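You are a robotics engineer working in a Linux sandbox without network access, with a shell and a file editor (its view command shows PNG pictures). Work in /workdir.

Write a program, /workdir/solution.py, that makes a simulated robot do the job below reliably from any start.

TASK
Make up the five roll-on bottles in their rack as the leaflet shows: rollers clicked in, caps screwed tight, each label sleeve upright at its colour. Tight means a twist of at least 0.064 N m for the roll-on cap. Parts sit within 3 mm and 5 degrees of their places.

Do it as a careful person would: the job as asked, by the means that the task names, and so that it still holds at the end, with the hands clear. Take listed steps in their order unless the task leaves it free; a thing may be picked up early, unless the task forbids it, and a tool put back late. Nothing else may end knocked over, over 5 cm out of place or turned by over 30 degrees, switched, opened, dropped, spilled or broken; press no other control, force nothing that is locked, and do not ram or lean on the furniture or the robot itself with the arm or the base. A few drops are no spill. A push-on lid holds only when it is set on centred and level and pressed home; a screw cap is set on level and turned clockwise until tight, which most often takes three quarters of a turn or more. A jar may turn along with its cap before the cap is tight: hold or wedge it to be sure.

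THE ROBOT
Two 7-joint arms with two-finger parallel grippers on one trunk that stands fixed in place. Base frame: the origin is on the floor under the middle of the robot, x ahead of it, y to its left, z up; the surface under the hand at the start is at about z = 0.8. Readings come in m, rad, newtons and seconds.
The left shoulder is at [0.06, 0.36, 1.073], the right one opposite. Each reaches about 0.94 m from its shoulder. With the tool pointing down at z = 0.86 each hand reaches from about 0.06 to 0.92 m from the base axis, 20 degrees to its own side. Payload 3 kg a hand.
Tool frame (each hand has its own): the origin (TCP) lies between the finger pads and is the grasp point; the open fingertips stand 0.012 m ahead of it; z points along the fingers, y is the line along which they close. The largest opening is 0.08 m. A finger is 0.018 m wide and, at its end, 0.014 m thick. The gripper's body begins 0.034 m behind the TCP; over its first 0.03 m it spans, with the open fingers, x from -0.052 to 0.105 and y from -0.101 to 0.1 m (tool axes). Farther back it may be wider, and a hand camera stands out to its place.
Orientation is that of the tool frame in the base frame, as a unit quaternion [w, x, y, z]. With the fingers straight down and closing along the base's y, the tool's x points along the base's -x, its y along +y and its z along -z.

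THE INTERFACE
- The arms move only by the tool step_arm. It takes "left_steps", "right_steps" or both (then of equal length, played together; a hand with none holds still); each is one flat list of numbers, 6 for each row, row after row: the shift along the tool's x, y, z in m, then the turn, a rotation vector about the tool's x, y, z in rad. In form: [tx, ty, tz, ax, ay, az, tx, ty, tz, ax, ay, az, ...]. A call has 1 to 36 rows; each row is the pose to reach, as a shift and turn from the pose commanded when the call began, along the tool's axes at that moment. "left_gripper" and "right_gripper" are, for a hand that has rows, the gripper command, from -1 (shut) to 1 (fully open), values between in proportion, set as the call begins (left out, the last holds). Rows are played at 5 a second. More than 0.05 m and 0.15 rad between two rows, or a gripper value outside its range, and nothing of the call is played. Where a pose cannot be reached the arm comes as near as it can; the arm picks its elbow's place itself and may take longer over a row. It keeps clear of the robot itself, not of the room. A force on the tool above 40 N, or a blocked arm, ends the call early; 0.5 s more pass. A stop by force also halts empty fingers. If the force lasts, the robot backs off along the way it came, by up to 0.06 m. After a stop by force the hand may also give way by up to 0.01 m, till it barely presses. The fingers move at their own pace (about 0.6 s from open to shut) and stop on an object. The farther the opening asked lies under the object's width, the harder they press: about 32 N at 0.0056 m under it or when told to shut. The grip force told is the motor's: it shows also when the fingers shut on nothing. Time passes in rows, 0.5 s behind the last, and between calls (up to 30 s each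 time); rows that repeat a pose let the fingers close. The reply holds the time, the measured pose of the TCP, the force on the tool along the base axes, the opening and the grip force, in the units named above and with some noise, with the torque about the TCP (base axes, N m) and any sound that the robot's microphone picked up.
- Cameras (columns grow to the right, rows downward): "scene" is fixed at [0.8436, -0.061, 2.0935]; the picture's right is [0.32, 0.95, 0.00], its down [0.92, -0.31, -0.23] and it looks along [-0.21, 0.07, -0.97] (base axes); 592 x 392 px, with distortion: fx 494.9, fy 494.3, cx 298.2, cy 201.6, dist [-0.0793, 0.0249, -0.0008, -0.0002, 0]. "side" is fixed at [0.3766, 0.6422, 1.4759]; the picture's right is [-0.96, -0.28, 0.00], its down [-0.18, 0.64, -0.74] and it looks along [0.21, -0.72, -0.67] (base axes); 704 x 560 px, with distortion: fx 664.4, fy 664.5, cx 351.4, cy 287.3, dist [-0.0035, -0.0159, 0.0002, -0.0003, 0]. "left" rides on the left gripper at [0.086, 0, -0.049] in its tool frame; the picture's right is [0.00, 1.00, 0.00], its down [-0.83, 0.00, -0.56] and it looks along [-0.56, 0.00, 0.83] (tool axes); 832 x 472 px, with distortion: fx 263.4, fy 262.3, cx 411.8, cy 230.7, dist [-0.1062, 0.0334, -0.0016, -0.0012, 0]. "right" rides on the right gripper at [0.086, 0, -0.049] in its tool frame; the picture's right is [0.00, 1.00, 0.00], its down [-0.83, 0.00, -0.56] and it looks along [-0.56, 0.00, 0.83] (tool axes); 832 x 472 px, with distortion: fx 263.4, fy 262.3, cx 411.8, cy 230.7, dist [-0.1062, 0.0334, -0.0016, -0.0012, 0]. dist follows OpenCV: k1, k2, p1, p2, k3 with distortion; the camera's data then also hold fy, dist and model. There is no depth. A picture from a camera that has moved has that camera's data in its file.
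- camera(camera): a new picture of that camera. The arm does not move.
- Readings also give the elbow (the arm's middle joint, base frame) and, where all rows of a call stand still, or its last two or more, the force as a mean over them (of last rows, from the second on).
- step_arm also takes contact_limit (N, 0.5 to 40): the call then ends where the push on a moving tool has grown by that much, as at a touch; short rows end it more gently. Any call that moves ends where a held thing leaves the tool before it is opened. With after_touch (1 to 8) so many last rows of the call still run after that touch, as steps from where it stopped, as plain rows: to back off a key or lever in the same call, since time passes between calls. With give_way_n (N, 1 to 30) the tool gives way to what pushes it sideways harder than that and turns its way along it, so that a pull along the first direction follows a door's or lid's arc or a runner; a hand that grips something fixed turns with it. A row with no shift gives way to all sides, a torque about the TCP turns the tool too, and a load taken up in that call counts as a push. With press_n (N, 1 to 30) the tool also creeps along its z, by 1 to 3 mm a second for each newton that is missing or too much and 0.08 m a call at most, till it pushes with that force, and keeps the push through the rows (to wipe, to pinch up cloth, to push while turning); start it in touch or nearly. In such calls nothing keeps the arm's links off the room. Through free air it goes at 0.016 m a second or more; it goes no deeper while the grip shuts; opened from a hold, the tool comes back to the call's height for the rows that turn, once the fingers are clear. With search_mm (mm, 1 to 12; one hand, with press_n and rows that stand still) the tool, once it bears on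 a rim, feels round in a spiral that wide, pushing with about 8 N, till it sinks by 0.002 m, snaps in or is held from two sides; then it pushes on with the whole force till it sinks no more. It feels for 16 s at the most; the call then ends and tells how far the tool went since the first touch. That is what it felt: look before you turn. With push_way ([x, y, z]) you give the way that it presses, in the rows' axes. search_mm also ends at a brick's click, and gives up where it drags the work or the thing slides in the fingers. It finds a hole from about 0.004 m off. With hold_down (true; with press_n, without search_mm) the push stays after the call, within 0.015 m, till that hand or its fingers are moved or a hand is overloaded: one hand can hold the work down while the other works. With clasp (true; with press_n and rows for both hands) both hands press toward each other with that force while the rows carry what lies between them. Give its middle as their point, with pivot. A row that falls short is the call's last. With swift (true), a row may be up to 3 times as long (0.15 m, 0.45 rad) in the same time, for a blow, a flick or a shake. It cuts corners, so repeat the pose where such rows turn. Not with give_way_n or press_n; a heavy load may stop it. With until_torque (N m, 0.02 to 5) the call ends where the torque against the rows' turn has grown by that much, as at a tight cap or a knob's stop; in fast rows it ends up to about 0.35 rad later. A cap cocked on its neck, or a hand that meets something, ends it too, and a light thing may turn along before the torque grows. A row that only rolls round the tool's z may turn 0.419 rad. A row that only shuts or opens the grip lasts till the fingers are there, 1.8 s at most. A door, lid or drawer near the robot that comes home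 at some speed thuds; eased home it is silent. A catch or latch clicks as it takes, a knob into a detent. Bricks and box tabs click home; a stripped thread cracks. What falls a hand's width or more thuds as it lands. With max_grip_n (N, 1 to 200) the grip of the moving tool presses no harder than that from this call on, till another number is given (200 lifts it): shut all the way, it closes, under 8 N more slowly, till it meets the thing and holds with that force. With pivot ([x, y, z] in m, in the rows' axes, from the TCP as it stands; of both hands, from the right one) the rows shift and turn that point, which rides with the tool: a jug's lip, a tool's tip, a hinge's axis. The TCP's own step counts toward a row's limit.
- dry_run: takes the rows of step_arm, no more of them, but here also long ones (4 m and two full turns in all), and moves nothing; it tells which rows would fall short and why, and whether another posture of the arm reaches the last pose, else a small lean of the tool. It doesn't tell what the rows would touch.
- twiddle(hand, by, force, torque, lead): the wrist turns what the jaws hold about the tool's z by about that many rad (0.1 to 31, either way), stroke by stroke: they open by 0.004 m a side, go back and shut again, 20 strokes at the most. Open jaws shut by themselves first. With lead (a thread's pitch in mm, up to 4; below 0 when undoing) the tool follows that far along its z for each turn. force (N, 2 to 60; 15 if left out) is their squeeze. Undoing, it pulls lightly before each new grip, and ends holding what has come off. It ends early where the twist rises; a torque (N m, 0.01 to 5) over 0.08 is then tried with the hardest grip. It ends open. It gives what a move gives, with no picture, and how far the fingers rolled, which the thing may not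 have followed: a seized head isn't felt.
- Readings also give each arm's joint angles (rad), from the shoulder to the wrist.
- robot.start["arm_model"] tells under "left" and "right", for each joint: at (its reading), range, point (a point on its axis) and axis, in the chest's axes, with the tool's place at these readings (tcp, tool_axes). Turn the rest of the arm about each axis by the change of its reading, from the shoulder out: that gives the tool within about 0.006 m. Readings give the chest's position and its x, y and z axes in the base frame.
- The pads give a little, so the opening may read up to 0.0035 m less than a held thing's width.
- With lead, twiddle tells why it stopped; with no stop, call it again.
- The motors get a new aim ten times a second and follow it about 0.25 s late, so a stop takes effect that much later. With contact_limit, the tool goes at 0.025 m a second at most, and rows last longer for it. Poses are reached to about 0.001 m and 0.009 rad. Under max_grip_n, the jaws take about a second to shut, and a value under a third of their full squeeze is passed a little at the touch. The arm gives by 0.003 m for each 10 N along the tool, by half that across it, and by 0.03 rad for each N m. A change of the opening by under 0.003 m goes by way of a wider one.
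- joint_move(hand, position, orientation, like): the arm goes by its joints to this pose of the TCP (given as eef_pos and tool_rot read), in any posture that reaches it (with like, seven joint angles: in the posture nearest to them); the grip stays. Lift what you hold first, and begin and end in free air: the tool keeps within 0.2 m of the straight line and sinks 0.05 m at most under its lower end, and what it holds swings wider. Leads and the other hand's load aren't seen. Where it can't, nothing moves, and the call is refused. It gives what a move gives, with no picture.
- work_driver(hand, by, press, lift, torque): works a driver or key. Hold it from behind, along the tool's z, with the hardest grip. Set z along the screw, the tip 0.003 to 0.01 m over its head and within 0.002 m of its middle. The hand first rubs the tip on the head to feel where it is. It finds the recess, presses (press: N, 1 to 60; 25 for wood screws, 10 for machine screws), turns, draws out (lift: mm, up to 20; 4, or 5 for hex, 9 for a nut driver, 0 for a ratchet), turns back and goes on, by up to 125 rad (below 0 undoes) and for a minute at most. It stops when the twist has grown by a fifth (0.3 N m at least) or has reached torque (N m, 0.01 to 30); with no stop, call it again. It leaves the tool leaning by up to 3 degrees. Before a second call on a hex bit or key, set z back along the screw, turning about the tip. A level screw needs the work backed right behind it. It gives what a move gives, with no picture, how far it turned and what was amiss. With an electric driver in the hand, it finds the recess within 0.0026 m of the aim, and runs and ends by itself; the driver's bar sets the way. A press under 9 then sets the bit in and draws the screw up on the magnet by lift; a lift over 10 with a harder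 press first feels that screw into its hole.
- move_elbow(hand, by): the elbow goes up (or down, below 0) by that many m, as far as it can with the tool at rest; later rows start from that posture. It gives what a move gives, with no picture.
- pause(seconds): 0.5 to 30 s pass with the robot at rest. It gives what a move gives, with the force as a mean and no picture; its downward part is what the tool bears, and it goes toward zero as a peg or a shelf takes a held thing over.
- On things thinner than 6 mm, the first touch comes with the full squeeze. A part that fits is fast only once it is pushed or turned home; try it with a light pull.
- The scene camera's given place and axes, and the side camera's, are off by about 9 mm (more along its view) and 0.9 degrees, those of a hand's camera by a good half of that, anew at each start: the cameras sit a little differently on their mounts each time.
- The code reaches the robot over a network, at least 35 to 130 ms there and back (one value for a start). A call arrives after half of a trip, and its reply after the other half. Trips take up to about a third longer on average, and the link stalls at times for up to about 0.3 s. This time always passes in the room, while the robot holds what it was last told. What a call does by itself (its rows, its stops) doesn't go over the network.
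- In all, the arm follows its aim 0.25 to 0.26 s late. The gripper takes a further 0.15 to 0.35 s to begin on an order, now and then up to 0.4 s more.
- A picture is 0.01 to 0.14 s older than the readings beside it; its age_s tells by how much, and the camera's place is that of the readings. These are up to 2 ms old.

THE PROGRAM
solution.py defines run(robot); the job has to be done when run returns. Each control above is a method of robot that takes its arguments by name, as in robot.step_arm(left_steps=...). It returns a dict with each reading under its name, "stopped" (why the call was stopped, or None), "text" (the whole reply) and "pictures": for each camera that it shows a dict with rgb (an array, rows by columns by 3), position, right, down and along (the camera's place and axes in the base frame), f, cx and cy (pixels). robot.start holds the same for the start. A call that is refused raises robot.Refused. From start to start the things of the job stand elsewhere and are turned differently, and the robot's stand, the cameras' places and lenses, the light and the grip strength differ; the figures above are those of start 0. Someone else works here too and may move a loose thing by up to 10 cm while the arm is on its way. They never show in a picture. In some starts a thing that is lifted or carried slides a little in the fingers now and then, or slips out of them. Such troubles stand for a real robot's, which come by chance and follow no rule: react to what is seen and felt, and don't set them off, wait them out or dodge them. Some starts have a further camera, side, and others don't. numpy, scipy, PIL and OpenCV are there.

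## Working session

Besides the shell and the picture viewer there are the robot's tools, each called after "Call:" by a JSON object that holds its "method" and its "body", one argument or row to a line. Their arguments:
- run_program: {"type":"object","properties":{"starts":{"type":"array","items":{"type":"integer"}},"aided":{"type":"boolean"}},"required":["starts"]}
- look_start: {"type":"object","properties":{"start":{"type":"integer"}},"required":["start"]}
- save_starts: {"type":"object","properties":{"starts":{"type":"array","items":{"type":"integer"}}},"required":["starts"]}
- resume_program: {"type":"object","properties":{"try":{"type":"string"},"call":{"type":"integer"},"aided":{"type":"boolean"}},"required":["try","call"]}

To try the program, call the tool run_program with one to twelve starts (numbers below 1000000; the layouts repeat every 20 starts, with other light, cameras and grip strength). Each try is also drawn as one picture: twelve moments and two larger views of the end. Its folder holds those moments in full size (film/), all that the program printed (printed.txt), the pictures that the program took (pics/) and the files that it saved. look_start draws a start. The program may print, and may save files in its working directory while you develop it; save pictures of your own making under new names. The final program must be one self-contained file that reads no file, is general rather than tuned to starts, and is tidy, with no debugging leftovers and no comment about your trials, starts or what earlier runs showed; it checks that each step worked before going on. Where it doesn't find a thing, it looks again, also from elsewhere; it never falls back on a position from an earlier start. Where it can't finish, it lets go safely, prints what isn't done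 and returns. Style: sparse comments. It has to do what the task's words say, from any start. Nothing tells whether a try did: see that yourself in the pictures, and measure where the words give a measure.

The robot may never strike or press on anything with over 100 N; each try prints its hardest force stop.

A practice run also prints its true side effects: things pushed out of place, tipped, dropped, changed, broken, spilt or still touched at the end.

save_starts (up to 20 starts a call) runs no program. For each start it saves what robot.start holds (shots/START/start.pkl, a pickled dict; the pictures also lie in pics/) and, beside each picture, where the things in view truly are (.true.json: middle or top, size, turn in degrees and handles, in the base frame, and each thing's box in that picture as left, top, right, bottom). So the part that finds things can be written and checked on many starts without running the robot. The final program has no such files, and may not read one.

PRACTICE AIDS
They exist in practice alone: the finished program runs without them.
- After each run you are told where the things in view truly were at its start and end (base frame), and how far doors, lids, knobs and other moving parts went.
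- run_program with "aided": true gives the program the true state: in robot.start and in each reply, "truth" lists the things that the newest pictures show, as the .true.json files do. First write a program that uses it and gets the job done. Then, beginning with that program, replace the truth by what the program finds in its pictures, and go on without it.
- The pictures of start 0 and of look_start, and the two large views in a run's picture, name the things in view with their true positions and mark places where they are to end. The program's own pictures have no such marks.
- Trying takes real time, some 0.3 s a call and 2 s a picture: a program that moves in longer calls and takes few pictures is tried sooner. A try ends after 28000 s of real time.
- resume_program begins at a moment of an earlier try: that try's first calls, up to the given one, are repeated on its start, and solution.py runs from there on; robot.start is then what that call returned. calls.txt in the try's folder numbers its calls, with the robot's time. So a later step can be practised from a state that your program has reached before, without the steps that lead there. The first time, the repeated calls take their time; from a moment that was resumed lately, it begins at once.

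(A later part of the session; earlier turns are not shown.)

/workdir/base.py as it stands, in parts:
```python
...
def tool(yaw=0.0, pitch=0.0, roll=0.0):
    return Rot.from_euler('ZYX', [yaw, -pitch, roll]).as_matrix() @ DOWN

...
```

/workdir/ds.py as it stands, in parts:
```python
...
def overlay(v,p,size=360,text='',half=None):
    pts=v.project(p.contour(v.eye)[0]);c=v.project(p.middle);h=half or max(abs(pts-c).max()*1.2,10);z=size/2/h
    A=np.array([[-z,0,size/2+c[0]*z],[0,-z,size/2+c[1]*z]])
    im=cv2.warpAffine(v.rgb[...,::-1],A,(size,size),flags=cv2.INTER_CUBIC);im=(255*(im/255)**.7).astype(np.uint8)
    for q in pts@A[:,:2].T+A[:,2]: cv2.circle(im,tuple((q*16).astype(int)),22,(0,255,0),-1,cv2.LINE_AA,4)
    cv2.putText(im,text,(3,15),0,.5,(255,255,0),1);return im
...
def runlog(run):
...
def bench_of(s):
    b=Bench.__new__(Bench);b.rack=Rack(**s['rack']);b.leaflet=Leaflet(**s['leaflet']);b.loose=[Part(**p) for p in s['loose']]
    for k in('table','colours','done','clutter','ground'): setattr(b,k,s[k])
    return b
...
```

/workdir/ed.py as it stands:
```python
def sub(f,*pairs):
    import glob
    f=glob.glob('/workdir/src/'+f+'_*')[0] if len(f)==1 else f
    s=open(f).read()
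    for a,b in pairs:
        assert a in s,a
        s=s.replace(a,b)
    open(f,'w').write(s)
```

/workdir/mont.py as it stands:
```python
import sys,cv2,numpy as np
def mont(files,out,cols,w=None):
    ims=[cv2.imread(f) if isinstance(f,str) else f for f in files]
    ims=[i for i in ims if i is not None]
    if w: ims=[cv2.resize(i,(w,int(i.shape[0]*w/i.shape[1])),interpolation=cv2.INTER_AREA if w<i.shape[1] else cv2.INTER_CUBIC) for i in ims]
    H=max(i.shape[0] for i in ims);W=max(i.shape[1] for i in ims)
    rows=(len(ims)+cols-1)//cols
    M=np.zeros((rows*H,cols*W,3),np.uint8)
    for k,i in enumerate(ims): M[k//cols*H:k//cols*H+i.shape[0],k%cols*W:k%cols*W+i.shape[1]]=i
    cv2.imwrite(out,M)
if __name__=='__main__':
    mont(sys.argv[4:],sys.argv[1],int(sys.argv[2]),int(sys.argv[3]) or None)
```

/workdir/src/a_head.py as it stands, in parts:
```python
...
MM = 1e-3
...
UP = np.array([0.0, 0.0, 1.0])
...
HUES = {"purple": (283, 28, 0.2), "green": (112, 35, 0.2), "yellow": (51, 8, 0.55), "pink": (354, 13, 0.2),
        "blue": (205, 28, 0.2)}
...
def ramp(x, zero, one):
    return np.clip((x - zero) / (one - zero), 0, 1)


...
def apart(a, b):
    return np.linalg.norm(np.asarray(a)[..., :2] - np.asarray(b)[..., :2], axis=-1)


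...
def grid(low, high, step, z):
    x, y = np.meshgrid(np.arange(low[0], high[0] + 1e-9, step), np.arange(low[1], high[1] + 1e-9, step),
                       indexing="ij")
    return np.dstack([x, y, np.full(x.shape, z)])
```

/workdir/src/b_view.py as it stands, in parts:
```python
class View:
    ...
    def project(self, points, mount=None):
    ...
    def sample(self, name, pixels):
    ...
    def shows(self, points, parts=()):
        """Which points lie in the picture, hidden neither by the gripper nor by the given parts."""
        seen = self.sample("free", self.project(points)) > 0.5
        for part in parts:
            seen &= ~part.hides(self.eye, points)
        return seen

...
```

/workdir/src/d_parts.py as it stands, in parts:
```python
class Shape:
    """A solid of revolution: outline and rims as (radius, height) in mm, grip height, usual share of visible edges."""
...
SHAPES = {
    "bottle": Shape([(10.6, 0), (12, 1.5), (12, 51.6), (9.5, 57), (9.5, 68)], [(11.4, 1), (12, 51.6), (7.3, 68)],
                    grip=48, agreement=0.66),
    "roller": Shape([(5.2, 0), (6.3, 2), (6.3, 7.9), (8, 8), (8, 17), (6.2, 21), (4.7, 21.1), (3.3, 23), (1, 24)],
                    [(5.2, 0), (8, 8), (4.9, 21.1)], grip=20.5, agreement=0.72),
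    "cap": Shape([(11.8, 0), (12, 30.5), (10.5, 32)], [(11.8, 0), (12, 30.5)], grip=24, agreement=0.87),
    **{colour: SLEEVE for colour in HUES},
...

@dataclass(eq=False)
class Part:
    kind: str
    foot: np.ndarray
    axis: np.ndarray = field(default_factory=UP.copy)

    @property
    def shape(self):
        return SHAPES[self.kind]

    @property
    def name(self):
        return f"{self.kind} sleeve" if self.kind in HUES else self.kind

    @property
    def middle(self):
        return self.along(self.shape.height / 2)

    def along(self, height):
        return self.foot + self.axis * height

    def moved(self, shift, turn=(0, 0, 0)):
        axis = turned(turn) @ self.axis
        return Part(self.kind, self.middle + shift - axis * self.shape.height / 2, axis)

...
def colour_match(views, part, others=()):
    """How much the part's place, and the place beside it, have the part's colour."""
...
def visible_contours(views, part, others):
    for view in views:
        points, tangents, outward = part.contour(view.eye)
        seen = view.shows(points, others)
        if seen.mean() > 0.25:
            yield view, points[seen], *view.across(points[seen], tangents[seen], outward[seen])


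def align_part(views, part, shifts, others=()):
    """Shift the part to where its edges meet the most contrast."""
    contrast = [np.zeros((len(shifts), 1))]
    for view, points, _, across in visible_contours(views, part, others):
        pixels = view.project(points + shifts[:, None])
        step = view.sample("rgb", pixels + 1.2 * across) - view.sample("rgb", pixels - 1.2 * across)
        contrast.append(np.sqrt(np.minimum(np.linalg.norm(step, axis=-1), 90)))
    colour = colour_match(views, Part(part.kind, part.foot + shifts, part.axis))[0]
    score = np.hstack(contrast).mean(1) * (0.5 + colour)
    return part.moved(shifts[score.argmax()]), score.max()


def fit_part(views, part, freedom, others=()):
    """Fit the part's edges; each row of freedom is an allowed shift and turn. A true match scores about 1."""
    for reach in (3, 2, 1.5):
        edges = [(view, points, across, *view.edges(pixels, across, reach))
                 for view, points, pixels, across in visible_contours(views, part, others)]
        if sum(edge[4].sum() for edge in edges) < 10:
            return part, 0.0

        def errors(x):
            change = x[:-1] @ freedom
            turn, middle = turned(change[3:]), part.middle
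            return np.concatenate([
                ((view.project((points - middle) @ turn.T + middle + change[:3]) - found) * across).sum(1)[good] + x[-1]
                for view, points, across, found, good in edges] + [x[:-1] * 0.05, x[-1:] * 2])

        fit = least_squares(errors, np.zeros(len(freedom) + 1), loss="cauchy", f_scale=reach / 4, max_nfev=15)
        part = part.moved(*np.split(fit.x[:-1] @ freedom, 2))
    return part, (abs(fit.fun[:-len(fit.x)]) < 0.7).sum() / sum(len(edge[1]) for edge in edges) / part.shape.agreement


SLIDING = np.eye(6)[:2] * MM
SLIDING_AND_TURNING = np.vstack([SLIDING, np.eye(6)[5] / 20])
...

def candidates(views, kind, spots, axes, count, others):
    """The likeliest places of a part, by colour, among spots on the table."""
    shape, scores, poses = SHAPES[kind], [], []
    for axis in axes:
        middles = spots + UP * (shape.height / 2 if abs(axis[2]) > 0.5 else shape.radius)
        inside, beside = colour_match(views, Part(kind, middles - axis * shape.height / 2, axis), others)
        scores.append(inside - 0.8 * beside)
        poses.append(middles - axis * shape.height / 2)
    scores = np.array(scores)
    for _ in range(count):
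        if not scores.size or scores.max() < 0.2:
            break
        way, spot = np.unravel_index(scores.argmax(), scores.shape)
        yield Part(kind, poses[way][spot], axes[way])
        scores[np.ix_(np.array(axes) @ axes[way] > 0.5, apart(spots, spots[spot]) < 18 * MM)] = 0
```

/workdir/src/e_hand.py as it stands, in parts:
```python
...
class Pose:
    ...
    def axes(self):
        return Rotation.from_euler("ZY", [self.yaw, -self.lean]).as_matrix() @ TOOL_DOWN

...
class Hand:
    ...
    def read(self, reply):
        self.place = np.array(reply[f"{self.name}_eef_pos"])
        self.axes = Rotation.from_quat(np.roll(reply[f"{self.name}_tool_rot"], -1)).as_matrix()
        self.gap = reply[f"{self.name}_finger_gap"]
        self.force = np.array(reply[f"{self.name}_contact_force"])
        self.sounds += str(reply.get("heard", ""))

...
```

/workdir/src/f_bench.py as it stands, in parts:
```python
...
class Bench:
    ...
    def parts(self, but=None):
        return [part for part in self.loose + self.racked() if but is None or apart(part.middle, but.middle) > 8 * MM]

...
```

```bash
cd /workdir && cat > show.sh <<'EOF'
#!/bin/bash
# show.sh run from to [width]
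awk -v a=$2 -v b=$3 '{n=$1; sub("#","",n); if (n+0>=a && n+0<=b) print}' runs/$1/out.txt | sed -E 's/ +/ /g; s/ T \S+//; s/\[ /[/g; s/conta=3.0/c/; s/stopped in row [0-9]+ \(\w+ hand\)://' | cut -c1-${4:-170}
EOF
chmod +x show.sh; ./show.sh 016_start35 126 150; echo; ./show.sh 016_start35 318 338; echo;  ./show.sh 016_start35 605 640
```

```text
#126 p37 rack [0.15 -0.3 0. ] 0.02
#126 p37 seated bottle 0 [0. 0. 0.4] 0.78 0.88
#126 p37 INSTALL right bottle 1 [543.57 226.58 800.1 ] [-0. 0. -1.]
 127 t230 r [543.6 227.6 926.7] 0.11 -0.01 F [-0.2 0. -1.5] g31.0 ttle[0 -2 -93] y155 t0
#128 p38 sight bottle [544.03 226.69 800.1 ] [0.46 0.12 0. ] 0.94
 129 t232 r [544.2 226. 885.8] 0.11 0.00 F [1. -0.5 -1.3] g31.0 ttle[0 0 -52] y155 t0
 130 t235 r [543.6 226.9 848. ] 0.11 0.00 F [-0.1 -0.1 -0.5] g31.0 c ttle[0 -1 -14] y155 t0
#131 p39 sight bottle [543.72 226.83 800.1 ] [-0.31 0.14 0. ] 0.99
 132 t237 r [543.7 226.9 847.9] 0.11 0.00 F [0.1 0.1 -0.2] g23.0 ttle[0 0 -14] y155 t0
#132 p39 load [0.09 -0. 47.8 ] [-0. 0. -1.] 23.0
#133 p40 held bottle [-0.14 0.19 0. ] 0.76 23.0
 134 t241 r [725.4 -9.8 959.9] -0.63 -0.01 F [0.3 0.1 -0.2] g23.0 ttle[0 0 -18] y111 t0
 135 t245 r [721. -8.8 892. ] -0.63 0.00 F [0.4 0.2 -0.2] g23.0 c ttle[0 0 -18] y111 t0
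#136 p41 rack [0.23 0.49 0. ] 0.01
#136 p41 held bottle [0.44 0.68 0. ] 0.54 23.0
 137 t248 r [619.6 -51.2 958.1] -0.30 -0.00 F [0.7 -0.3 -0.8] g23.0 eeve[16 -3 -145] y-98 t0 ttle[-1 0 -18] y130 t0
 138 t251 l [571.1 138.6 985.6] -1.30 0.00 F [0.7 0.4 0.4] g80.1 MOVED roll-on bottle[0.619, -0.051, 0.94] y130 t0
 139 t252 r [619.5 -50.9 957.8] -0.30 -0.00 F [-0.3 -0.2 -0.8] g23.0 eeve[16 -3 -145] y-98 t0 ttle[-1 0 -18] y130 t0
#141 p43 INSPECT [0.09 -0. 47.8 ] [-0. 0. -1.] [0.52 0.36 51.26] [0.01 -0. -1. ] 0.93
 142 t256 l [419.4 420.4 1076.8] 0.00 0.00 F [0.2 -0.2 -0.3] g80.1
 143 t258 r [724.5 -10.1 963.6] -0.73 -0.01 F [0.5 -0.1 0. ] g23.0 ttle[-1 0 -19] y105 t1
 144 t262 r [725.9 -9.7 895.9] -0.73 -0.01 F [0.5 0. -0.3] g23.0 c ttle[0 0 -18] y105 t1
#145 p44 rack [0.16 -0.09 0. ] 0.02
#145 p44 held bottle [-0.1 0.48 0. ] 0.9 23.0
 146 t264 r [724.8 -9.4 881.4] -0.73 -0.01 F [-0.7 0.1 1. ] g23.0 c ttle[0 0 -17] y105 t1
 147 t264 r [723.8 -9.7 882.6] -0.73 -0.02 F [-0.5 0. 0. ] g23.0 ttle[0 1 -18] y105 t1
 148 t266 r [725. -10.5 881.6] -0.74 -0.02 F [-0.4 0.1 -0.3] g23.0 ttle[0 1 -19] y105 t1
 149 t267 r [723.9 -9.5 882.1] -0.73 -0.01 F [0.1 1. 0.4] g23.0 ttle[0 1 -18] y105 t1
 150 t268 r [724.8 -9.6 881.9] -0.73 -0.01 F [0.1 0.7 -0.9] g23.0 ttle[0 1 -18] y105 t1

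 318 t519 r [631.8 -341.3 823.6] -0.00 0.00 F [-0.3 -0.1 -0.1] g31.1 cap[-1 -2 -8] y145 t0
 319 t520 r [631.3 -343.3 824.8] 0.01 0.00 F [-0.3 -0.1 0.4] g31.1 cap[0 0 -9] y145 t0
 320 t521 r [631.2 -341.9 824.7] -0.00 0.00 F [-0.3 0.2 0. ] g31.1 cap[0 -1 -9] y145 t0
 321 t523 r [631.1 -342.1 823.8] -0.00 0.00 F [0.4 0.3 0. ] g23.1 cap[0 0 -8] y145 t0
#321 p83 load [-0.22 -0. 23.7 ] [-0. 0. -1.] 23.1
#322 p84 held cap [-1.05 0.33 -0. ] 0.7 23.1
 323 t528 r [726.3 -59. 934.3] -0.00 0.00 F [-0.4 -0.4 -1.1] g23.1 ttle[0 0 -92] y-177 t0 cap[1 0 -7] y145 t0
 324 t528 r [727.1 -57.8 934. ] -0.00 0.00 F [-0.8 0.8 -0.5] g23.1 c ttle[-1 -1 -92] y-177 t0 cap[0 0 -7] y145 t0
#325 p85 rack [-0.11 -0.15 0. ] 0.02
#325 p85 held cap [-1.02 0.44 -0. ] 0.53 23.1
 326 t531 r [620. -50.8 933.3] -0.30 -0.00 F [0.2 0. 0.1] g23.1 eeve[16 -3 -120] y-98 t0 cap[1 0 -7] y128 t0
 327 t534 l [570.1 138.4 964.6] -1.30 -0.00 F [0.2 0. -0.1] g80.1 MOVED roll-on cap[0.621, -0.051, 0.926] y128 t0
 328 t535 r [620. -50.6 933.3] -0.30 -0.00 F [0.2 -0.4 -1.5] g23.1 eeve[16 -3 -120] y-98 t0 cap[0 0 -7] y128 t0
#330 p87 INSPECT [-0.22 -0. 23.7 ] [-0. 0. -1.] [-0.78 0.4 22.14] [0.11 0. -0.99] 0.73
 331 t539 l [419.5 421.8 1071.6] 0.00 0.00 F [-0.1 -0.2 0.1] g80.1
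 332 t541 r [728.8 -59.9 935.4] -0.01 -0.10 F [0.3 -1.1 -0.1] g23.1 ttle[-3 1 -93] y-177 t0 cap[-1 0 -7] y144 t6
 333 t542 r [728.8 -60. 933.4] 0.00 -0.12 F [0.3 0.4 0.9] g23.1 c ttle[-3 1 -91] y-177 t0 cap[-1 0 -7] y145 t7
#334 p88 rack [-0.04 -0.19 0. ] -0.03
#334 p88 held cap [0.54 0.43 0.06] 0.7 23.1
 335 t544 r [729.1 -58.1 916.9] 0.00 -0.12 F [-0.5 0.8 0.8] g23.1 c ttle[-3 -1 -75] y-177 t0 cap[0 0 -7] y145 t7
 336 t545 r [729. -59.5 916.9] -0.01 -0.11 F [0.4 0.1 1.1] g23.1 ttle[-3 1 -75] y-177 t0 cap[0 1 -7] y144 t6
 337 t546 r [728.2 -59.4 916.9] 0.00 -0.11 F [0.1 -0.4 -1.2] g23.1 ttle[-2 0 -75] y-177 t0 cap[0 0 -7] y145 t6
 338 t547 r [728.1 -59.4 916.7] -0.00 -0.11 F [0. -0.3 -1. ] g23.1 ttle[-2 0 -75] y-177 t0 cap[0 0 -7] y144 t6

 605 t1083 l [700.9 -145.9 851.5] 0.10 0.21 F [0.3 -0.1 0.3] g30.7
 606 t1084 l [700. -146.1 851.9] 0.10 0.20 F [-0.1 -1.1 0.6] g30.7
 607 t1086 l [701.5 -145.7 823.8] 0.11 0.20 F [-0.6 0.7 0.1] g30.7 c
#608 p114 sight cap [699.04 -146.3 800.1 ] [-0.7 -0.3 0. ] 0.94
 609 t1087 l [698.8 -145.6 823.9] 0.11 0.20 F [0.3 -0.3 0. ] g30.7
 610 t1088 l [698.7 -146.6 823.5] 0.10 0.21 F [-0.4 0.5 0.6] g30.7
 611 t1090 l [698.6 -147. 824.9] 0.10 0.21 F [0. -0.4 -0.3] g23.0
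#611 p114 load [4.59 0. 24.38] [-0.2 0. -0.98] 23.0
#612 p115 held cap [-1.28 0.03 0.27] 0.68 23.0
 613 t1094 l [716.5 92.8 942.7] -0.73 0.20 F [0.8 -0.3 0.4] g23.0 ttle[0 -2 -101] y118 t0 sert[0 -2 -63] y12 t0
 614 t1095 l [716. 90.2 935.7] -0.73 0.20 F [0.3 -0.3 0.1] g23.0 c ttle[1 1 -94] y118 t0 sert[1 1 -56] y12 t0
#615 p116 rack [0.68 0.05 0. ] 0.09
#615 p116 held cap [-1.57 -0.1 0.32] 0.52 23.0
 616 t1099 l [621. 49.1 942.1] 0.29 -0.00 F [0.1 0. -0.8] g23.0
 617 t1102 r [568.7 -140.2 972.4] 1.30 0.00 F [0.1 -1.4 0.7] g80.0
 618 t1103 l [621.1 49.4 942.1] 0.30 -0.00 F [-0.3 0. -0.8] g23.0
#620 p118 INSPECT [4.59 0. 24.38] [-0.2 0. -0.98] [4.74 -0.28 20.72] [0.11 0. -0.99] 0.58
 621 t1107 r [420.4 -420.9 1074.6] -0.01 0.00 F [1.1 0.2 -0.4] g80.0
 622 t1110 l [720.8 85.7 935.9] -0.94 -0.11 F [0.3 -0.8 -0.6] g23.0 ttle[-4 5 -94] y118 t0 sert[-4 5 -56] y12 t0
 623 t1111 l [720.8 85.5 930.3] -0.95 -0.11 F [-0.3 -1.1 -0.7] g23.0 c ttle[-4 5 -88] y118 t0 sert[-4 5 -50] y12 t0
#624 p119 rack [-0.15 -0.01 0. ] -0.07
#624 p119 held cap [-0.74 -0.37 -0.09] 0.45 23.0
 625 t1115 l [620.7 49.6 936.8] 0.30 -0.00 F [-0.4 -0.3 -0.7] g23.0
 626 t1118 r [568.3 -138.4 961.9] 1.31 -0.01 F [0.4 -0.5 -0.1] g80.0
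 627 t1119 l [620.8 49.6 936.6] 0.31 -0.00 F [0.1 0.3 0.2] g23.0
#629 p121 INSPECT [4.74 0. 20.72] [0.11 0. -0.99] [6.18 -0.13 22.46] [-0.28 -0. -0.96] 0.6
 630 t1123 r [417.5 -421.4 1073.9] -0.00 0.00 F [0.3 -0.8 -0.2] g80.0
 631 t1126 l [717.4 90.6 943.8] -0.73 0.28 F [-0.4 0. 0.6] g23.0 ttle[0 0 -102] y118 t0 sert[0 0 -64] y12 t0
 632 t1128 l [717.1 90.2 933.3] -0.74 0.28 F [-0.4 -0.7 -0.1] g23.0 c ttle[0 1 -91] y118 t0 sert[0 1 -53] y12 t0
#633 p122 rack [0.03 -0.01 0. ] 0.06
#633 p122 held cap [0.35 0.48 -0.1 ] 0.64 23.0
 634 t1130 l [717.5 90.9 917.8] -0.74 0.28 F [0.9 -0.1 -0.1] g23.0 c ttle[-1 0 -76] y118 t0 sert[-1 0 -38] y12 t0
 635 t1131 l [717.4 90.8 917.7] -0.73 0.28 F [0.1 0.3 0.2] g23.0 ttle[0 0 -76] y118 t0 sert[0 0 -38] y12 t0
 636 t1132 l [716.9 91.6 917.9] -0.73 0.28 F [0.1 0. 0.5] g23.0 ttle[0 -1 -76] y118 t0 sert[0 -1 -38] y12 t0
 637 t1133 l [716.8 91.6 917.9] -0.74 0.28 F [-0.3 0.4 -0.7] g23.0 ttle[0 -1 -76] y118 t0 sert[0 -1 -38] y12 t0
 638 t1134 l [717.9 90.8 917.8] -0.73 0.28 F [0.2 1. -0.9] g23.0 ttle[-1 0 -76] y118 t0 sert[-1 0 -38] y12 t0
 639 t1135 l [716.8 90.5 917.8] -0.74 0.28 F [0.8 0.2 0.1] g23.0 ttle[0 1 -76] y118 t0 sert[0 1 -38] y12 t0
 640 t1137 l [717.5 91.1 896.4] -0.73 0.28 F [-0.6 0.8 0. ] g23.0 c  CONTACT ttle[0 -1 -54] y121 t2 sert[2 -2 -16] y15 t2
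#640 p122 short 2.0 True
```

```bash
cd /workdir && python - <<'EOF'
exec(open('ds.py').read())
P,S=runlog('016_start35')
ims=[]
for a,b in((86,87),(117,118)):
    ims+=[overlay(P[a],P[a].held,330,str(a)),overlay(P[b],P[a].held,330,str(b))]
ims.append(overlay(P[26],Part('bottle',np.array([.6325,.1486,.8001])),330,'26',half=50))
ims.append(overlay(P[106],Part('cap',np.array([.6995,-.146,.8001])),330,'106'))
P,S=runlog('016_start52')
ims.append(overlay(P[34],Part('bottle',np.array([.5929,.3135,.8001])),330,'34'))
ims.append(overlay(P[67],Part('roller',np.array([.568,-.059,.8001])),330,'67',half=50))
cv2.imwrite('tmp/a.png',np.vstack([np.hstack(ims[:4]),np.hstack(ims[4:8])]))
EOF
```

```text
(no output)
```

View /workdir/tmp/a.png

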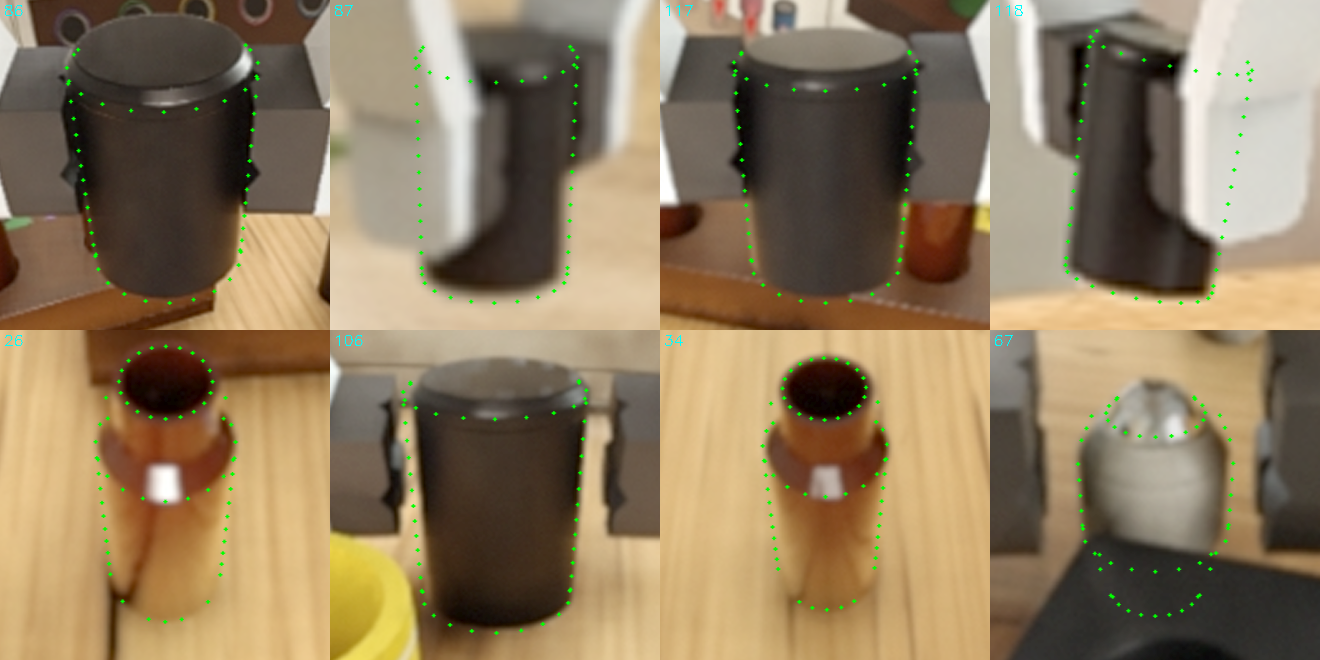

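```bash
cd /workdir && cat > slides.py <<'EOF'
import glob,re,sys,numpy as np
for f in sorted(glob.glob(f'runs/{sys.argv[1]}*/out.txt')):
    L=open(f).read().splitlines(); kind=None; ref=None; n=0
    for i,l in enumerate(L):
        m=re.search(r'(INSTALL|RELAY|PICK) (\w+) (\w+)',l)
        if m: kind={'bottle':'ttle','roller':'sert','cap':' cap'}.get(m[3],'eeve'); hand=m[2][0]; ref=None
        def get(l): return [np.r_[np.array(a.split(),float),float(t)] for a,t in re.findall(kind+r'\[([-\d ]+)\] y\S+ t(\d+)',l)]
        if l[0]=='#' and ' load ' in l:
            g=get(L[i-1]); ref=g[0] if g else None; gap=float(l.split()[-1]); n+=bool(g)
        elif l[0]==' ' and ref is not None and l.split()[2]==hand:
            g=float(re.search(r' g(-?[\d.]+)',l)[1])
            if g>gap+3: ref=None; continue
            c=min(get(l),key=lambda c:abs(c-ref)[:3].sum(),default=None)
            if c is None or abs(c-ref)[:3].max()>2 or abs(c-ref)[3]>2:
                print(f[5:-8],l.split()[0],kind,ref,c,g,'CONTACT' in l); ref=c
    print(f,n,'carries')
EOF
python slides.py 016; grep -h -m3 "MOVED" runs/016*/out.txt | sed -E 's/ +/ /g; s/F \[.*g[0-9.]+//' | cut -c1-170
```

```text
runs/016_start20/out.txt 15 carries
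runs/016_start24/out.txt 10 carries
016_start35 134 ttle [  0.   0. -14.   0.] [  0.   0. -18.   0.] 23.0 False
016_start35 332  cap [ 0.  0. -8.  0.] [-1.  0. -7.  6.] 23.1 False
runs/016_start35/out.txt 15 carries
016_start41 159 ttle [ -1.   0. -13.   0.] [ -1.  -1. -19.   1.] 22.7 False
016_start41 682 eeve [ -1.   0. -11.   0.] [ -1.  -1. -14.   0.] 27.4 False
runs/016_start41/out.txt 15 carries
runs/016_start46/out.txt 15 carries
runs/016_start52/out.txt 15 carries
 102 t191 r [ 571.7 -138.7 988. ] 1.30 -0.00  MOVED roll-on bottle[0.619, 0.05, 0.944] y-37 t1
 476 t770 r [ 570.6 -142.1 964.1] 1.30 0.00  MOVED roll-on cap[0.619, 0.05, 0.926] y54 t1
 50 t103 r [ 422.2 -418.7 1074.9] 0.00 -0.00  MOVED yellow label sleeve[0.633, -0.142, 0.813] y-93 t0
 62 t118 l [772.4 105.3 831.2] -0.02 -0.00  conta=15 MOVED bottle rack[0.763, 0.081, 0.815] y-91 t1
 122 t205 r [ 569.2 -139. 988.7] 1.30 -0.00  MOVED roll-on bottle[0.621, 0.051, 0.946] y-149 t0
 138 t251 l [571.1 138.6 985.6] -1.30 0.00  MOVED roll-on bottle[0.619, -0.051, 0.94] y130 t0
 327 t534 l [570.1 138.4 964.6] -1.30 -0.00  MOVED roll-on cap[0.621, -0.051, 0.926] y128 t0
 732 t1300 r [ 569.8 -140.2 963.3] 1.30 -0.00  MOVED pink label sleeve[0.621, 0.051, 0.921] y-88 t0
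 100 t177 r [ 571.3 -139. 987.3] 1.30 -0.01  MOVED roll-on bottle[0.618, 0.052, 0.945] y-74 t1
 154 t257 r [ 570.6 -139.8 986.7] 1.30 0.00  MOVED roll-on bottle[0.618, 0.046, 0.941] y97 t0
 347 t543 l [732.8 200.5 921.9] -0.00 0.01  MOVED roll-on bottle[0.676, 0.204, 0.832] y-69 t114 MOVED blue label sleeve[0.617, 0.194, 0.813] y141 t0 MOVED roller insert[0
 160 t259 r [ 570.1 -141. 986. ] 1.30 -0.00  MOVED roll-on bottle[0.619, 0.05, 0.945] y-167 t1
 77 t161 r [ 569. -137.5 988.3] 1.30 -0.00  MOVED roll-on bottle[0.616, 0.05, 0.944] y12 t1
 173 t321 r [ 569. -140.3 992. ] 1.30 0.00  MOVED roll-on bottle[0.621, 0.049, 0.944] y-102 t0
```

```bash
cd /workdir; cat >> ds.py <<'EOF'

def events(run,word):
    import re
    for l in open(glob.glob(f'runs/{run}')[0]+'/out.txt'):
        w=l.split()
        if l[0]=='#' and w[2]==word: yield int(w[0][1:]),int(w[1][1:]),w[3:],[np.array(a.split(),float) for a in re.findall(r'\[([-\d. e]+)\]',l)]
def state_at(S,n): return bench_of([s for k,s in S if k<n][-1])
EOF
cat > tmp/t.py <<'EOF'
exec(open('ds.py').read())
R={}
variants={'old':SHAPES['cap'],
 'top':Shape([(11.8, 0), (12, 30.5), (10.5, 32)], [(11.8, 0), (12, 30.5),(10.5,32)], grip=24, agreement=0.87),
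 'top2':Shape([(11.8, 0), (12, 30.5), (10.5, 32)], [(11.8, 0),(10.5,32)], grip=24, agreement=0.87),
 'top3':Shape([(11.5, 0), (11.8, 30.5), (10.5, 32)], [(11.6, 0),(10.5,32)], grip=24, agreement=0.87),
 'top4':Shape([(11.8, 0), (12, 30.5), (10.8, 32)], [(11.8, 0),(10.8,32)], grip=24, agreement=0.87)}
for s in (20,35,41,46,52):
    run=f'016_start{s}';P,S=runlog(run)
    for name,sh in variants.items():
        SHAPES['cap']=sh
        for n,p,w,a in events(run,'held'):
            v=P[p]
            if w[0]!='cap' or (s==35 and p in(88,119,122)): continue
            f,m=fit_part([v],v.held,np.array([np.r_[v.axes[:,1],0,0,0],[0,0,1,0,0,0]])*MM)
            R.setdefault((name,'held'),[]).append([m,(f.foot-v.held.foot)[2]*1e3])
        E=[e for e in events(run,'sight') if e[2][0]=='cap']
        for n,p,w,a in E:
            part=Part('cap',(a[0]-a[1])*MM);f,m=fit_part([P[p]],part,SLIDING,state_at(S,n).parts(part))
            R.setdefault((name,'far' if P[p].place[2]>.87 else 'near'),[]).append([m,(f.foot-part.foot)@P[p].axes[:,0]*1e3])
for k,v in sorted(R.items(),key=lambda x:x[0][::-1]):
    v=np.array(v);print(k,len(v),np.percentile(v[:,0],[0,10,50]),np.percentile(v[:,1],[0,10,50,90,100]))
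EOF
python - < tmp/t.py; ./show.sh 016_start41 157 171 130
```

```text
('old', 'far') 26 [0.93 1.04 1.08] [-0.41 -0.3   0.07  0.49  0.86]
('top', 'far') 26 [0.87 0.94 0.99] [-0.53 -0.4  -0.03  0.39  0.77]
('top2', 'far') 26 [0.83 0.93 0.98] [-0.74 -0.66 -0.27  0.18  0.5 ]
('top3', 'far') 26 [0.85 0.97 1.01] [-0.66 -0.58 -0.21  0.24  0.53]
('top4', 'far') 26 [0.81 0.95 0.99] [-0.61 -0.54 -0.17  0.28  0.56]
('old', 'held') 51 [0.62 0.73 0.85] [-0.17  0.09  0.39  0.82  1.26]
('top', 'held') 51 [0.68 0.73 0.87] [-0.19  0.06  0.37  0.69  1.02]
('top2', 'held') 51 [0.73 0.8  0.91] [-0.26  0.03  0.36  0.66  0.99]
('top3', 'held') 51 [0.6  0.77 0.88] [-0.31 -0.05  0.29  0.6   0.91]
('top4', 'held') 51 [0.62 0.71 0.89] [-0.33 -0.13  0.3   0.62  0.88]
('old', 'near') 26 [0.86 0.93 0.98] [-0.81 -0.32 -0.    0.69  0.85]
('top', 'near') 26 [0.75 0.89 0.96] [-1.18 -0.84 -0.33  0.29  0.55]
('top2', 'near') 26 [0.88 0.95 1.01] [-1.38 -0.86 -0.41  0.26  0.54]
('top3', 'near') 26 [0.94 0.95 1.03] [-1.47 -0.61 -0.24  0.44  0.62]
('top4', 'near') 26 [0.84 0.92 1.01] [-1.6  -0.69 -0.2   0.41  0.66]
#157 p44 INSPECT [0.26 0. 48.1 ] [-0. 0. -1.] [0.71 -0.02 49.23] [-0.01 0. -1. ] 1.1
 158 t262 r [417.2 -419.7 1074.3] -0.00 0.00 F [0.4 0. 0.2] g79.9
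 159 t264 l [724. 1.8 961.1] 0.73 0.01 F [-0.5 0.1 0.3] g22.7 ttle[-1 -1 -19] y121 t1
 160 t267 l [725.1 2.3 894.3] 0.73 0.01 F [-0.5 -0.2 0. ] g22.7 c ttle[-1 0 -18] y121 t1
#161 p45 rack [0.17 -0.17 0. ] -0.01
#161 p45 held bottle [0.33 -0.32 -0. ] 0.65 22.7
 162 t269 l [725.3 2.3 880.6] 0.74 0.02 F [-0.2 -0.2 -0.7] g22.7 c ttle[0 0 -20] y121 t1
 163 t270 l [724.4 0.7 879.3] 0.73 0.01 F [0.5 0.8 -0.5] g22.7 ttle[0 -1 -18] y121 t1
 164 t271 l [723.9 2.2 880.5] 0.73 0.01 F [-0.2 -1. -1.1] g22.7 ttle[-1 0 -19] y121 t1
 165 t272 l [723.9 1.4 878.9] 0.74 0.01 F [-0.6 -0.2 -0.2] g22.7 ttle[-1 0 -19] y121 t1
 166 t273 l [723.4 1.2 880.2] 0.73 0.01 F [-0.1 0.4 -0.2] g22.7 ttle[0 0 -19] y121 t1
 167 t274 l [724.1 1.4 879.9] 0.74 0.01 F [0.4 0.1 -0.2] g22.7 ttle[-1 0 -19] y121 t1
 168 t276 l [724.7 1.4 861.1] 0.73 0.01 F [0.3 0.6 -0.7] g22.7 c  CONTACT ttle[-1 0 -19] y121 t1
#168 p45 short 3.76 True
 169 t278 l [724.7 1.4 861.1] 0.73 0.01 F [-0.1 -0.3 -0.8] g30.8 ttle[-1 0 -19] y121 t0
 170 t280 l [725.3 1.4 924.5] 0.00 0.00 F [0.6 0.3 0.5] g49.5 ttle[-1 0 -83] y121 t0
#171 p46 rack [0.28 -0.36 0. ] 0.1
#171 p46 seated bottle 4 [0. 0. 0.57] 1.05 0.74
#171 p46 INSTALL left roller 0 [561.16 449.88 800.1 ] [-0. 0. -1.]
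```

```bash
cd /workdir && python - <<'EOF'
from ed import sub
s=open('src/d_parts.py').read()
a=s.index('def align_part('); b=s.index('def fit_part(')
s=s[:a]+'''def alignments(views, part, shifts, others, count):
    """The part shifted to the few places where its edges meet the most contrast, each with its score."""
    contrast = [np.zeros((len(shifts), 1))]
    for view, points, _, across in visible_contours(views, part, others):
        pixels = view.project(points + shifts[:, None])
        step = view.sample("rgb", pixels + 1.2 * across) - view.sample("rgb", pixels - 1.2 * across)
        contrast.append(np.sqrt(np.minimum(np.linalg.norm(step, axis=-1), 90)))
    colour = colour_match(views, Part(part.kind, part.foot + shifts, part.axis))[0]
    score = np.hstack(contrast).mean(1) * (0.5 + colour)
    for _ in range(count):
        best = shifts[score.argmax()]
        yield score.max(), part.moved(best)
        score[np.linalg.norm(shifts - best, axis=1) < 2.5 * MM] = 0


'''+s[b:]
a=s.index('SLIDING = '); b=s.index('def candidates(')
s=s[:a]+'''def best_fit(views, part, shifts, turns, freedom, others=(), count=3):
    """The best match among the part's present pose and the most promising of the shifted and turned ones."""
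    guesses = [guess for turn in turns for guess in alignments(views, part.moved(0, turn), shifts, others, count)]
    fits = []
    for guess in [part] * (count > 1) + [guess for _, guess in sorted(guesses, key=lambda pair: -pair[0])[:count]]:
        found, agreement = fit_part(views, guess, freedom, others)
        inside, beside = colour_match(views, found, others)
        fits.append((found, agreement * ramp(inside - 0.5 * beside, 0.05, 0.3)))
    return max(fits, key=lambda fit: fit[1])


def locate(views, part, others=(), span=9 * MM, count=3):
    """The part's exact place on the table near the given one, and how well it matches there."""
    shifts = grid((-span, -span), (span, span), span / 7, 0).reshape(-1, 3)
    turns, freedom = ((0,), FREEDOM[:2]) if part.standing else ((-0.15, 0, 0.15), FREEDOM[[0, 1, 5]])
    return best_fit(views, part, shifts, np.outer(turns, UP), freedom, others, count)


def locate_slid(views, part, tool):
    """The pose of a part that may have slid down between the pads of a tool with these axes."""
    shifts = np.outer(np.arange(-14, 3, 0.5) * MM, UP)
    return best_fit(views, part, shifts, np.zeros((1, 3)), np.array([FREEDOM[2], tool[:, 1] @ FREEDOM[:3]]))


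def locate_swung(views, part, tool):
    """The pose of a part that may have shifted and swung any way between the pads."""
    shifts = grid((-14 * MM, -14 * MM), (14 * MM, 14 * MM), MM, 0).reshape(-1, 3)[:, [0, 2, 1]] @ tool.T
    turns = np.outer(np.linspace(-0.6, 0.6, 17), tool[:, 1])
    return best_fit(views, part, shifts, turns, np.vstack([FREEDOM[:3], tool[:, 1] @ FREEDOM[3:]]))


'''+s[b:]
open('src/d_parts.py','w').write(s)
sub('d',('[(11.8, 0), (12, 30.5)], grip=24, agreement=0.87)','[(11.8, 0), (12, 30.5), (10.5, 32)], grip=24, agreement=0.8)'),
('''

@dataclass(eq=False)
class Part:''','''FREEDOM = np.diag([MM] * 3 + [0.05] * 3)


@dataclass(eq=False)
class Part:'''),
('''    @property
    def middle(self):
        return self.along''','''    @property
    def standing(self):
        return abs(self.axis[2]) > 0.9

    @property
    def middle(self):
        return self.along'''))
EOF
cat > tmp/t.py <<'EOF'
exec(open('ds.py').read())
R={};rng=np.random.default_rng(0);t0=time.time()
K=lambda k:'sleeve' if k in HUES else k
for s in (20,24,35,41,46,52):
    run=f'016_start{s}';P,S=runlog(run)
    for n,p,w,a in events(run,'held'):
        v=P[p]
        if (s==35 and p in(88,119,122)): continue
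        f,m=locate_slid([v],v.held.moved(UP*rng.choice([0,3,6,9])*MM),v.axes); dz=(f.foot-v.held.foot)[2]*1e3
        R.setdefault((K(w[0]),'held'),[]).append([m,dz])
        if abs(dz)>1.5 or m<.5: print(s,p,'held',w[0],round(m,2),round(dz,1),np.round(colour_match([v],v.held),2))
    for n,p,w,a in events(run,'sight'):
        part=Part(w[0],(a[0]-a[1])*MM);o=state_at(S,n).parts(part);far=P[p].place[2]>.87
        f,m=locate([P[p]],part,o,9*MM if far else 3*MM);d=(f.foot-part.foot)@P[p].axes[:,0]*1e3
        R.setdefault((K(w[0]),'far' if far else 'near'),[]).append([m,d])
        if abs(d)>1.5 or m<.6: print(s,p,far,w[0],round(m,2),round(d,1))
        if far:
            q=part.moved([0,rng.choice([-.022,.022]),0]); f,m=locate([P[p]],q,o);R.setdefault((K(w[0]),'wrong'),[]).append([m,apart(f.foot,q.foot)*1e3])
for k,v in sorted(R.items(),key=lambda x:x[0][::-1]):
    v=np.array(v);print(k,len(v),np.percentile(v[:,0],[0,10,50,100]),np.percentile(v[:,1],[0,10,50,90,100]))
print(time.time()-t0)
EOF
python - < tmp/t.py
```

```text
20 67 held roller 0.68 -5.2 [0.94 0.  ]
24 52 True bottle 1.2 2.5
35 41 held bottle 1.09 -4.0 [0.85 0.33]
35 53 held roller 0.69 -2.4 [0.73 0.  ]
35 67 False roller 0.82 2.4
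41 45 held bottle 1.26 -3.6 [0.59 0.33]
41 64 held roller 0.9 -1.7 [0.74 0.  ]
41 110 held yellow 0.83 -2.9 [0.69 0.  ]
41 112 True blue 0.47 6.9
46 52 held roller 0.72 6.4 [0.66 0.  ]
46 16 True bottle 0.92 -1.6
52 34 True bottle 0.64 -6.8
52 67 False roller 0.61 1.6
52 75 False roller 0.59 0.5
('bottle', 'far') 33 [0.64 0.71 0.93 1.2 ] [-6.84 -1.11 -0.58  0.14  2.55]
('cap', 'far') 26 [0.96 1.03 1.07 1.17] [-0.53 -0.4  -0.02  0.39  0.77]
('roller', 'far') 31 [0.91 0.93 1.04 1.26] [-0.31 -0.07  0.3   0.69  0.86]
('sleeve', 'far') 27 [0.47 0.9  1.08 1.19] [-0.38 -0.27 -0.08  0.3   6.9 ]
('bottle', 'held') 73 [0.54 0.74 0.91 1.28] [-4.03 -0.46  0.08  0.43  0.82]
('cap', 'held') 51 [0.73 0.8  0.94 1.16] [-0.19  0.06  0.37  0.7   1.02]
('roller', 'held') 59 [0.51 0.68 0.85 1.1 ] [-5.25 -0.99 -0.12  0.52  6.36]
('sleeve', 'held') 53 [0.59 0.8  0.95 1.13] [-2.93 -0.15  0.21  0.56  1.09]
('bottle', 'near') 31 [0.76 0.85 0.99 1.29] [-1.33 -0.86 -0.15  0.69  1.29]
('cap', 'near') 26 [0.85 0.99 1.06 1.16] [-1.18 -0.92 -0.39  0.29  0.55]
('roller', 'near') 30 [0.59 0.68 0.9  1.08] [-1.   -0.92 -0.38  0.54  2.4 ]
('sleeve', 'near') 26 [0.76 0.86 1.04 1.19] [-1.07 -0.96 -0.4   0.33  1.19]
('bottle', 'wrong') 33 [0.   0.   0.12 0.56] [ 0.7   2.51 10.65 12.83 13.47]
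('cap', 'wrong') 26 [0.06 0.16 0.25 0.45] [ 6.36  8.46  9.51 12.49 13.04]
('roller', 'wrong') 31 [0.   0.   0.   0.59] [ 0.39  0.69  1.61 10.66 11.5 ]
('sleeve', 'wrong') 27 [0.02 0.06 0.26 0.48] [ 0.56  0.91  9.39 10.85 11.68]
68.6192536354065
```

```bash
cd /workdir && python - <<'EOF'
exec(open('ds.py').read())
ims=[]
for s,p in((20,67),(35,53),(41,64),(46,52)):
    P,S=runlog(f'016_start{s}');v=P[p]
    f,m=locate_slid([v],v.held,v.axes);print(m,(f.foot-v.held.foot)*1e3)
    ims.append(overlay(v,v.held,330,str(p),half=50))
cv2.imwrite('tmp/a.png',np.hstack(ims))
EOF
```

```text
0.6818181818181819 [-0.    0.14  0.37]
0.6944444444444444 [-0.    0.66 -2.42]
0.9015594541910332 [ 0.   -0.24 -1.74]
0.8432539682539683 [ 0.   -0.34  0.57]
```

View /workdir/tmp/a.png

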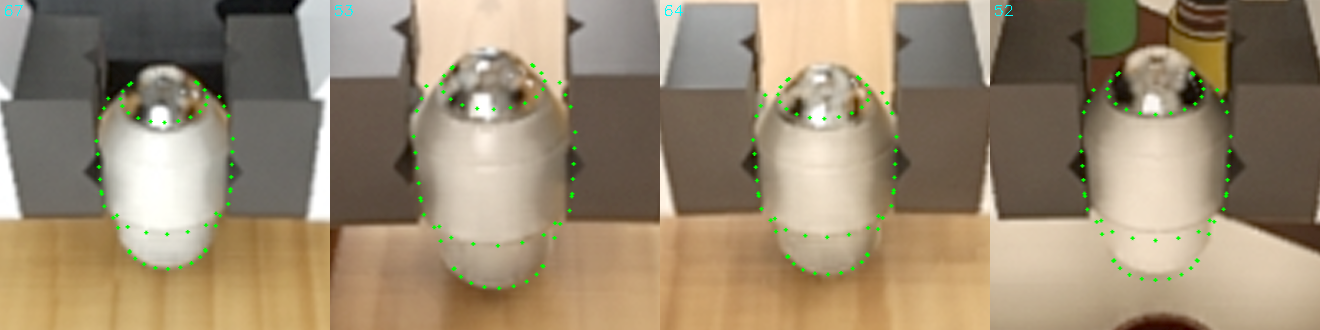

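```bash
cd /workdir && cat > tmp/t2.py <<'EOF'
exec(open('ds.py').read())
D=[]
for s in (20,24,35,41,46,52):
    run=f'016_start{s}';P,S=runlog(run)
    for n,p,w,a in events(run,'held'):
        if w[0]=='roller': D.append(('held',P[p],P[p].held,()))
    for n,p,w,a in events(run,'sight'):
        if w[0]=='roller':
            part=Part(w[0],(a[0]-a[1])*MM);D.append(('far' if P[p].place[2]>.87 else 'near',P[p],part,()))
def mk(x):
    ball=[(5*np.cos(a),x[9]-5+5*np.sin(a)) for a in np.radians([25,37,49,61,80])]
    return Shape([(x[0],0),(x[1],2),(x[1],7.9),(x[2],8),(x[2],x[3]),(x[4],x[5])]+ball,[(x[6],0),(x[2],8),(x[7],x[8])],20.5,.72)
def score(x,show=False):
    SHAPES['roller']=mk(x);R={}
    for k,v,part,o in D:
        f,m=fit_part([v],part,FREEDOM[:2]);R.setdefault(k,[]).append([m,(f.foot-part.foot)@v.axes[:,0]*1e3])
    if show:
        for k,v in R.items(): v=np.array(v);print(k,np.percentile(v[:,0],[0,10,50]),np.percentile(v[:,1],[0,10,50,90,100]))
    A=np.vstack(list(R.values()));return A[:,0].mean()-.15*np.sqrt((A[:,1]**2).mean())
x=np.array([5.2,6.3,8,17,6.2,20.8,5.2,4.9,21.1,24]);best=score(x,True);print(best)
for st in (.5,.5,.25):
    for i in range(len(x)):
        for d in(st,-st):
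            y=x.copy();y[i]+=d
            if y[5]>=y[9]-5+2.1: continue
            s=score(y)
            if s>best+.002: best,x=s,y;break
    print(best,x,flush=True)
score(x,True)
EOF
time python - < tmp/t2.py
```

```text
held [0.48 0.66 0.82] [-1.36 -0.82 -0.11  0.47  0.89]
far [0.91 0.93 1.01] [-0.35  0.05  0.28  0.65  0.7 ]
near [0.52 0.7  0.89] [-1.19 -1.03 -0.48  0.21  1.19]
0.8181845249902145
0.9462680935329318 [ 5.2  6.3  7.5 17.   6.2 20.8  5.2  4.9 20.6 24. ]
0.9548676286331543 [ 5.2  6.3  7.5 17.5  6.7 20.8  5.2  4.9 20.6 24. ]
0.9671085910322488 [ 4.95  6.3   7.5  17.5   6.7  20.8   4.95  4.9  20.6  24.  ]
held [0.49 0.9  1.05] [-1.78 -1.03 -0.08  0.25  0.88]
far [1.09 1.11 1.24] [-0.24  0.17  0.5   1.09  1.68]
near [0.61 0.75 0.94] [-1.25 -0.99 -0.42  0.17  1.37]
real	1m45.819s
user	1m44.977s
sys	0m0.684s
```

```bash
cd /workdir && python - <<'EOF'
from ed import sub
sub('d',('''    "roller": Shape([(5.2, 0), (6.3, 2), (6.3, 7.9), (8, 8), (8, 17), (6.2, 21), (4.7, 21.1), (3.3, 23), (1, 24)],
                    [(5.2, 0), (8, 8), (4.9, 21.1)], grip=20.5, agreement=0.72),''','''    "roller": Shape([(5.1, 0), (6.3, 2), (6.3, 7.9), (7.8, 8), (7.8, 17.4), (6.5, 20.7), (4.5, 21.1), (4, 22),
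                     (3.3, 22.8), (2.4, 23.4), (0.9, 24)], [(5.1, 0), (7.8, 8), (4.9, 20.7)], grip=20.5, agreement=0.77),'''),
('''    return max(fits, key=lambda fit: fit[1])


def locate(''','''    return max(fits, key=lambda fit: fit[1] - 0.12 * ramp(np.linalg.norm(fit[0].foot - part.foot), MM, 3 * MM))


def locate('''))
EOF
python - < tmp/t.py | grep -v -E "cap'|sleeve'"; python - <<'EOF'
exec(open('ds.py').read())
ims=[]
for s in (20,24,35,41,46,52):
    P,S=runlog(f'016_start{s}');b=bench_of(S[0][1]);c=b.rack.top+[-.17,0,0]
    G=grid(c[:2]-[.09,.21],c[:2]+[.09,.21],MM,.813)[:180,:420]
    v=min([P[i] for i in(0,1,2,8,9,10)],key=lambda v:apart(v.eye,c));im=(v.sample('rgb',v.project(G))*v.shows(G)[...,None]).clip(0,255).astype(np.uint8)[...,::-1].copy()
    for q in b.clutter: cv2.circle(im,(int((q[1]-G[0,0,1])*1e3),int((q[0]-G[0,0,0])*1e3)),1,(0,255,0),-1)
    ims.append(im[::-1,::-1])
cv2.imwrite('tmp/a.png',np.vstack([np.hstack(ims[:3]),np.hstack(ims[3:])]))
EOF
```

```text
20 18 held bottle 0.59 8.6 [0.75 0.  ]
24 52 True bottle 1.2 2.5
35 40 held bottle 0.66 9.5 [0.77 0.  ]
35 41 held bottle 1.09 -4.0 [0.85 0.33]
35 58 held roller 0.65 9.1 [0.83 0.  ]
41 45 held bottle 1.26 -3.6 [0.59 0.33]
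41 64 held roller 1.06 -2.0 [0.75 0.  ]
41 112 True blue 0.43 -0.2
46 34 held bottle 0.81 9.2 [0.82 0.59]
46 16 True bottle 0.92 -1.6
52 19 held bottle 0.64 8.9 [0.87 0.  ]
52 27 held bottle 0.56 9.5 [0.86 0.18]
52 44 held bottle 0.48 9.2 [0.81 0.  ]
52 76 held roller 0.48 0.4 [0.45 0.  ]
52 90 held roller 0.68 5.9 [0.94 0.  ]
52 67 False roller 0.56 0.8
52 75 False roller 0.59 -0.6
('bottle', 'far') 33 [0.64 0.71 0.93 1.2 ] [-1.55 -0.91 -0.55  0.14  2.55]
('roller', 'far') 31 [0.91 0.95 1.13 1.21] [-0.47 -0.23  0.21  0.55  0.95]
('bottle', 'held') 73 [0.48 0.73 0.91 1.28] [-4.03 -0.46  0.12  0.75  9.54]
('roller', 'held') 59 [0.48 0.72 0.91 1.15] [-2.04 -0.32  0.09  0.71  9.06]
('bottle', 'near') 31 [0.76 0.85 0.99 1.29] [-1.33 -0.86 -0.15  0.69  1.29]
('roller', 'near') 30 [0.56 0.81 0.96 1.16] [-1.28 -1.01 -0.43  0.08  0.85]
('bottle', 'wrong') 33 [0.   0.   0.   0.56] [ 0.19  0.46  2.17 12.83 13.47]
('roller', 'wrong') 31 [0.   0.   0.   0.69] [ 0.    0.39  1.34  9.87 13.25]
66.29397201538086
```

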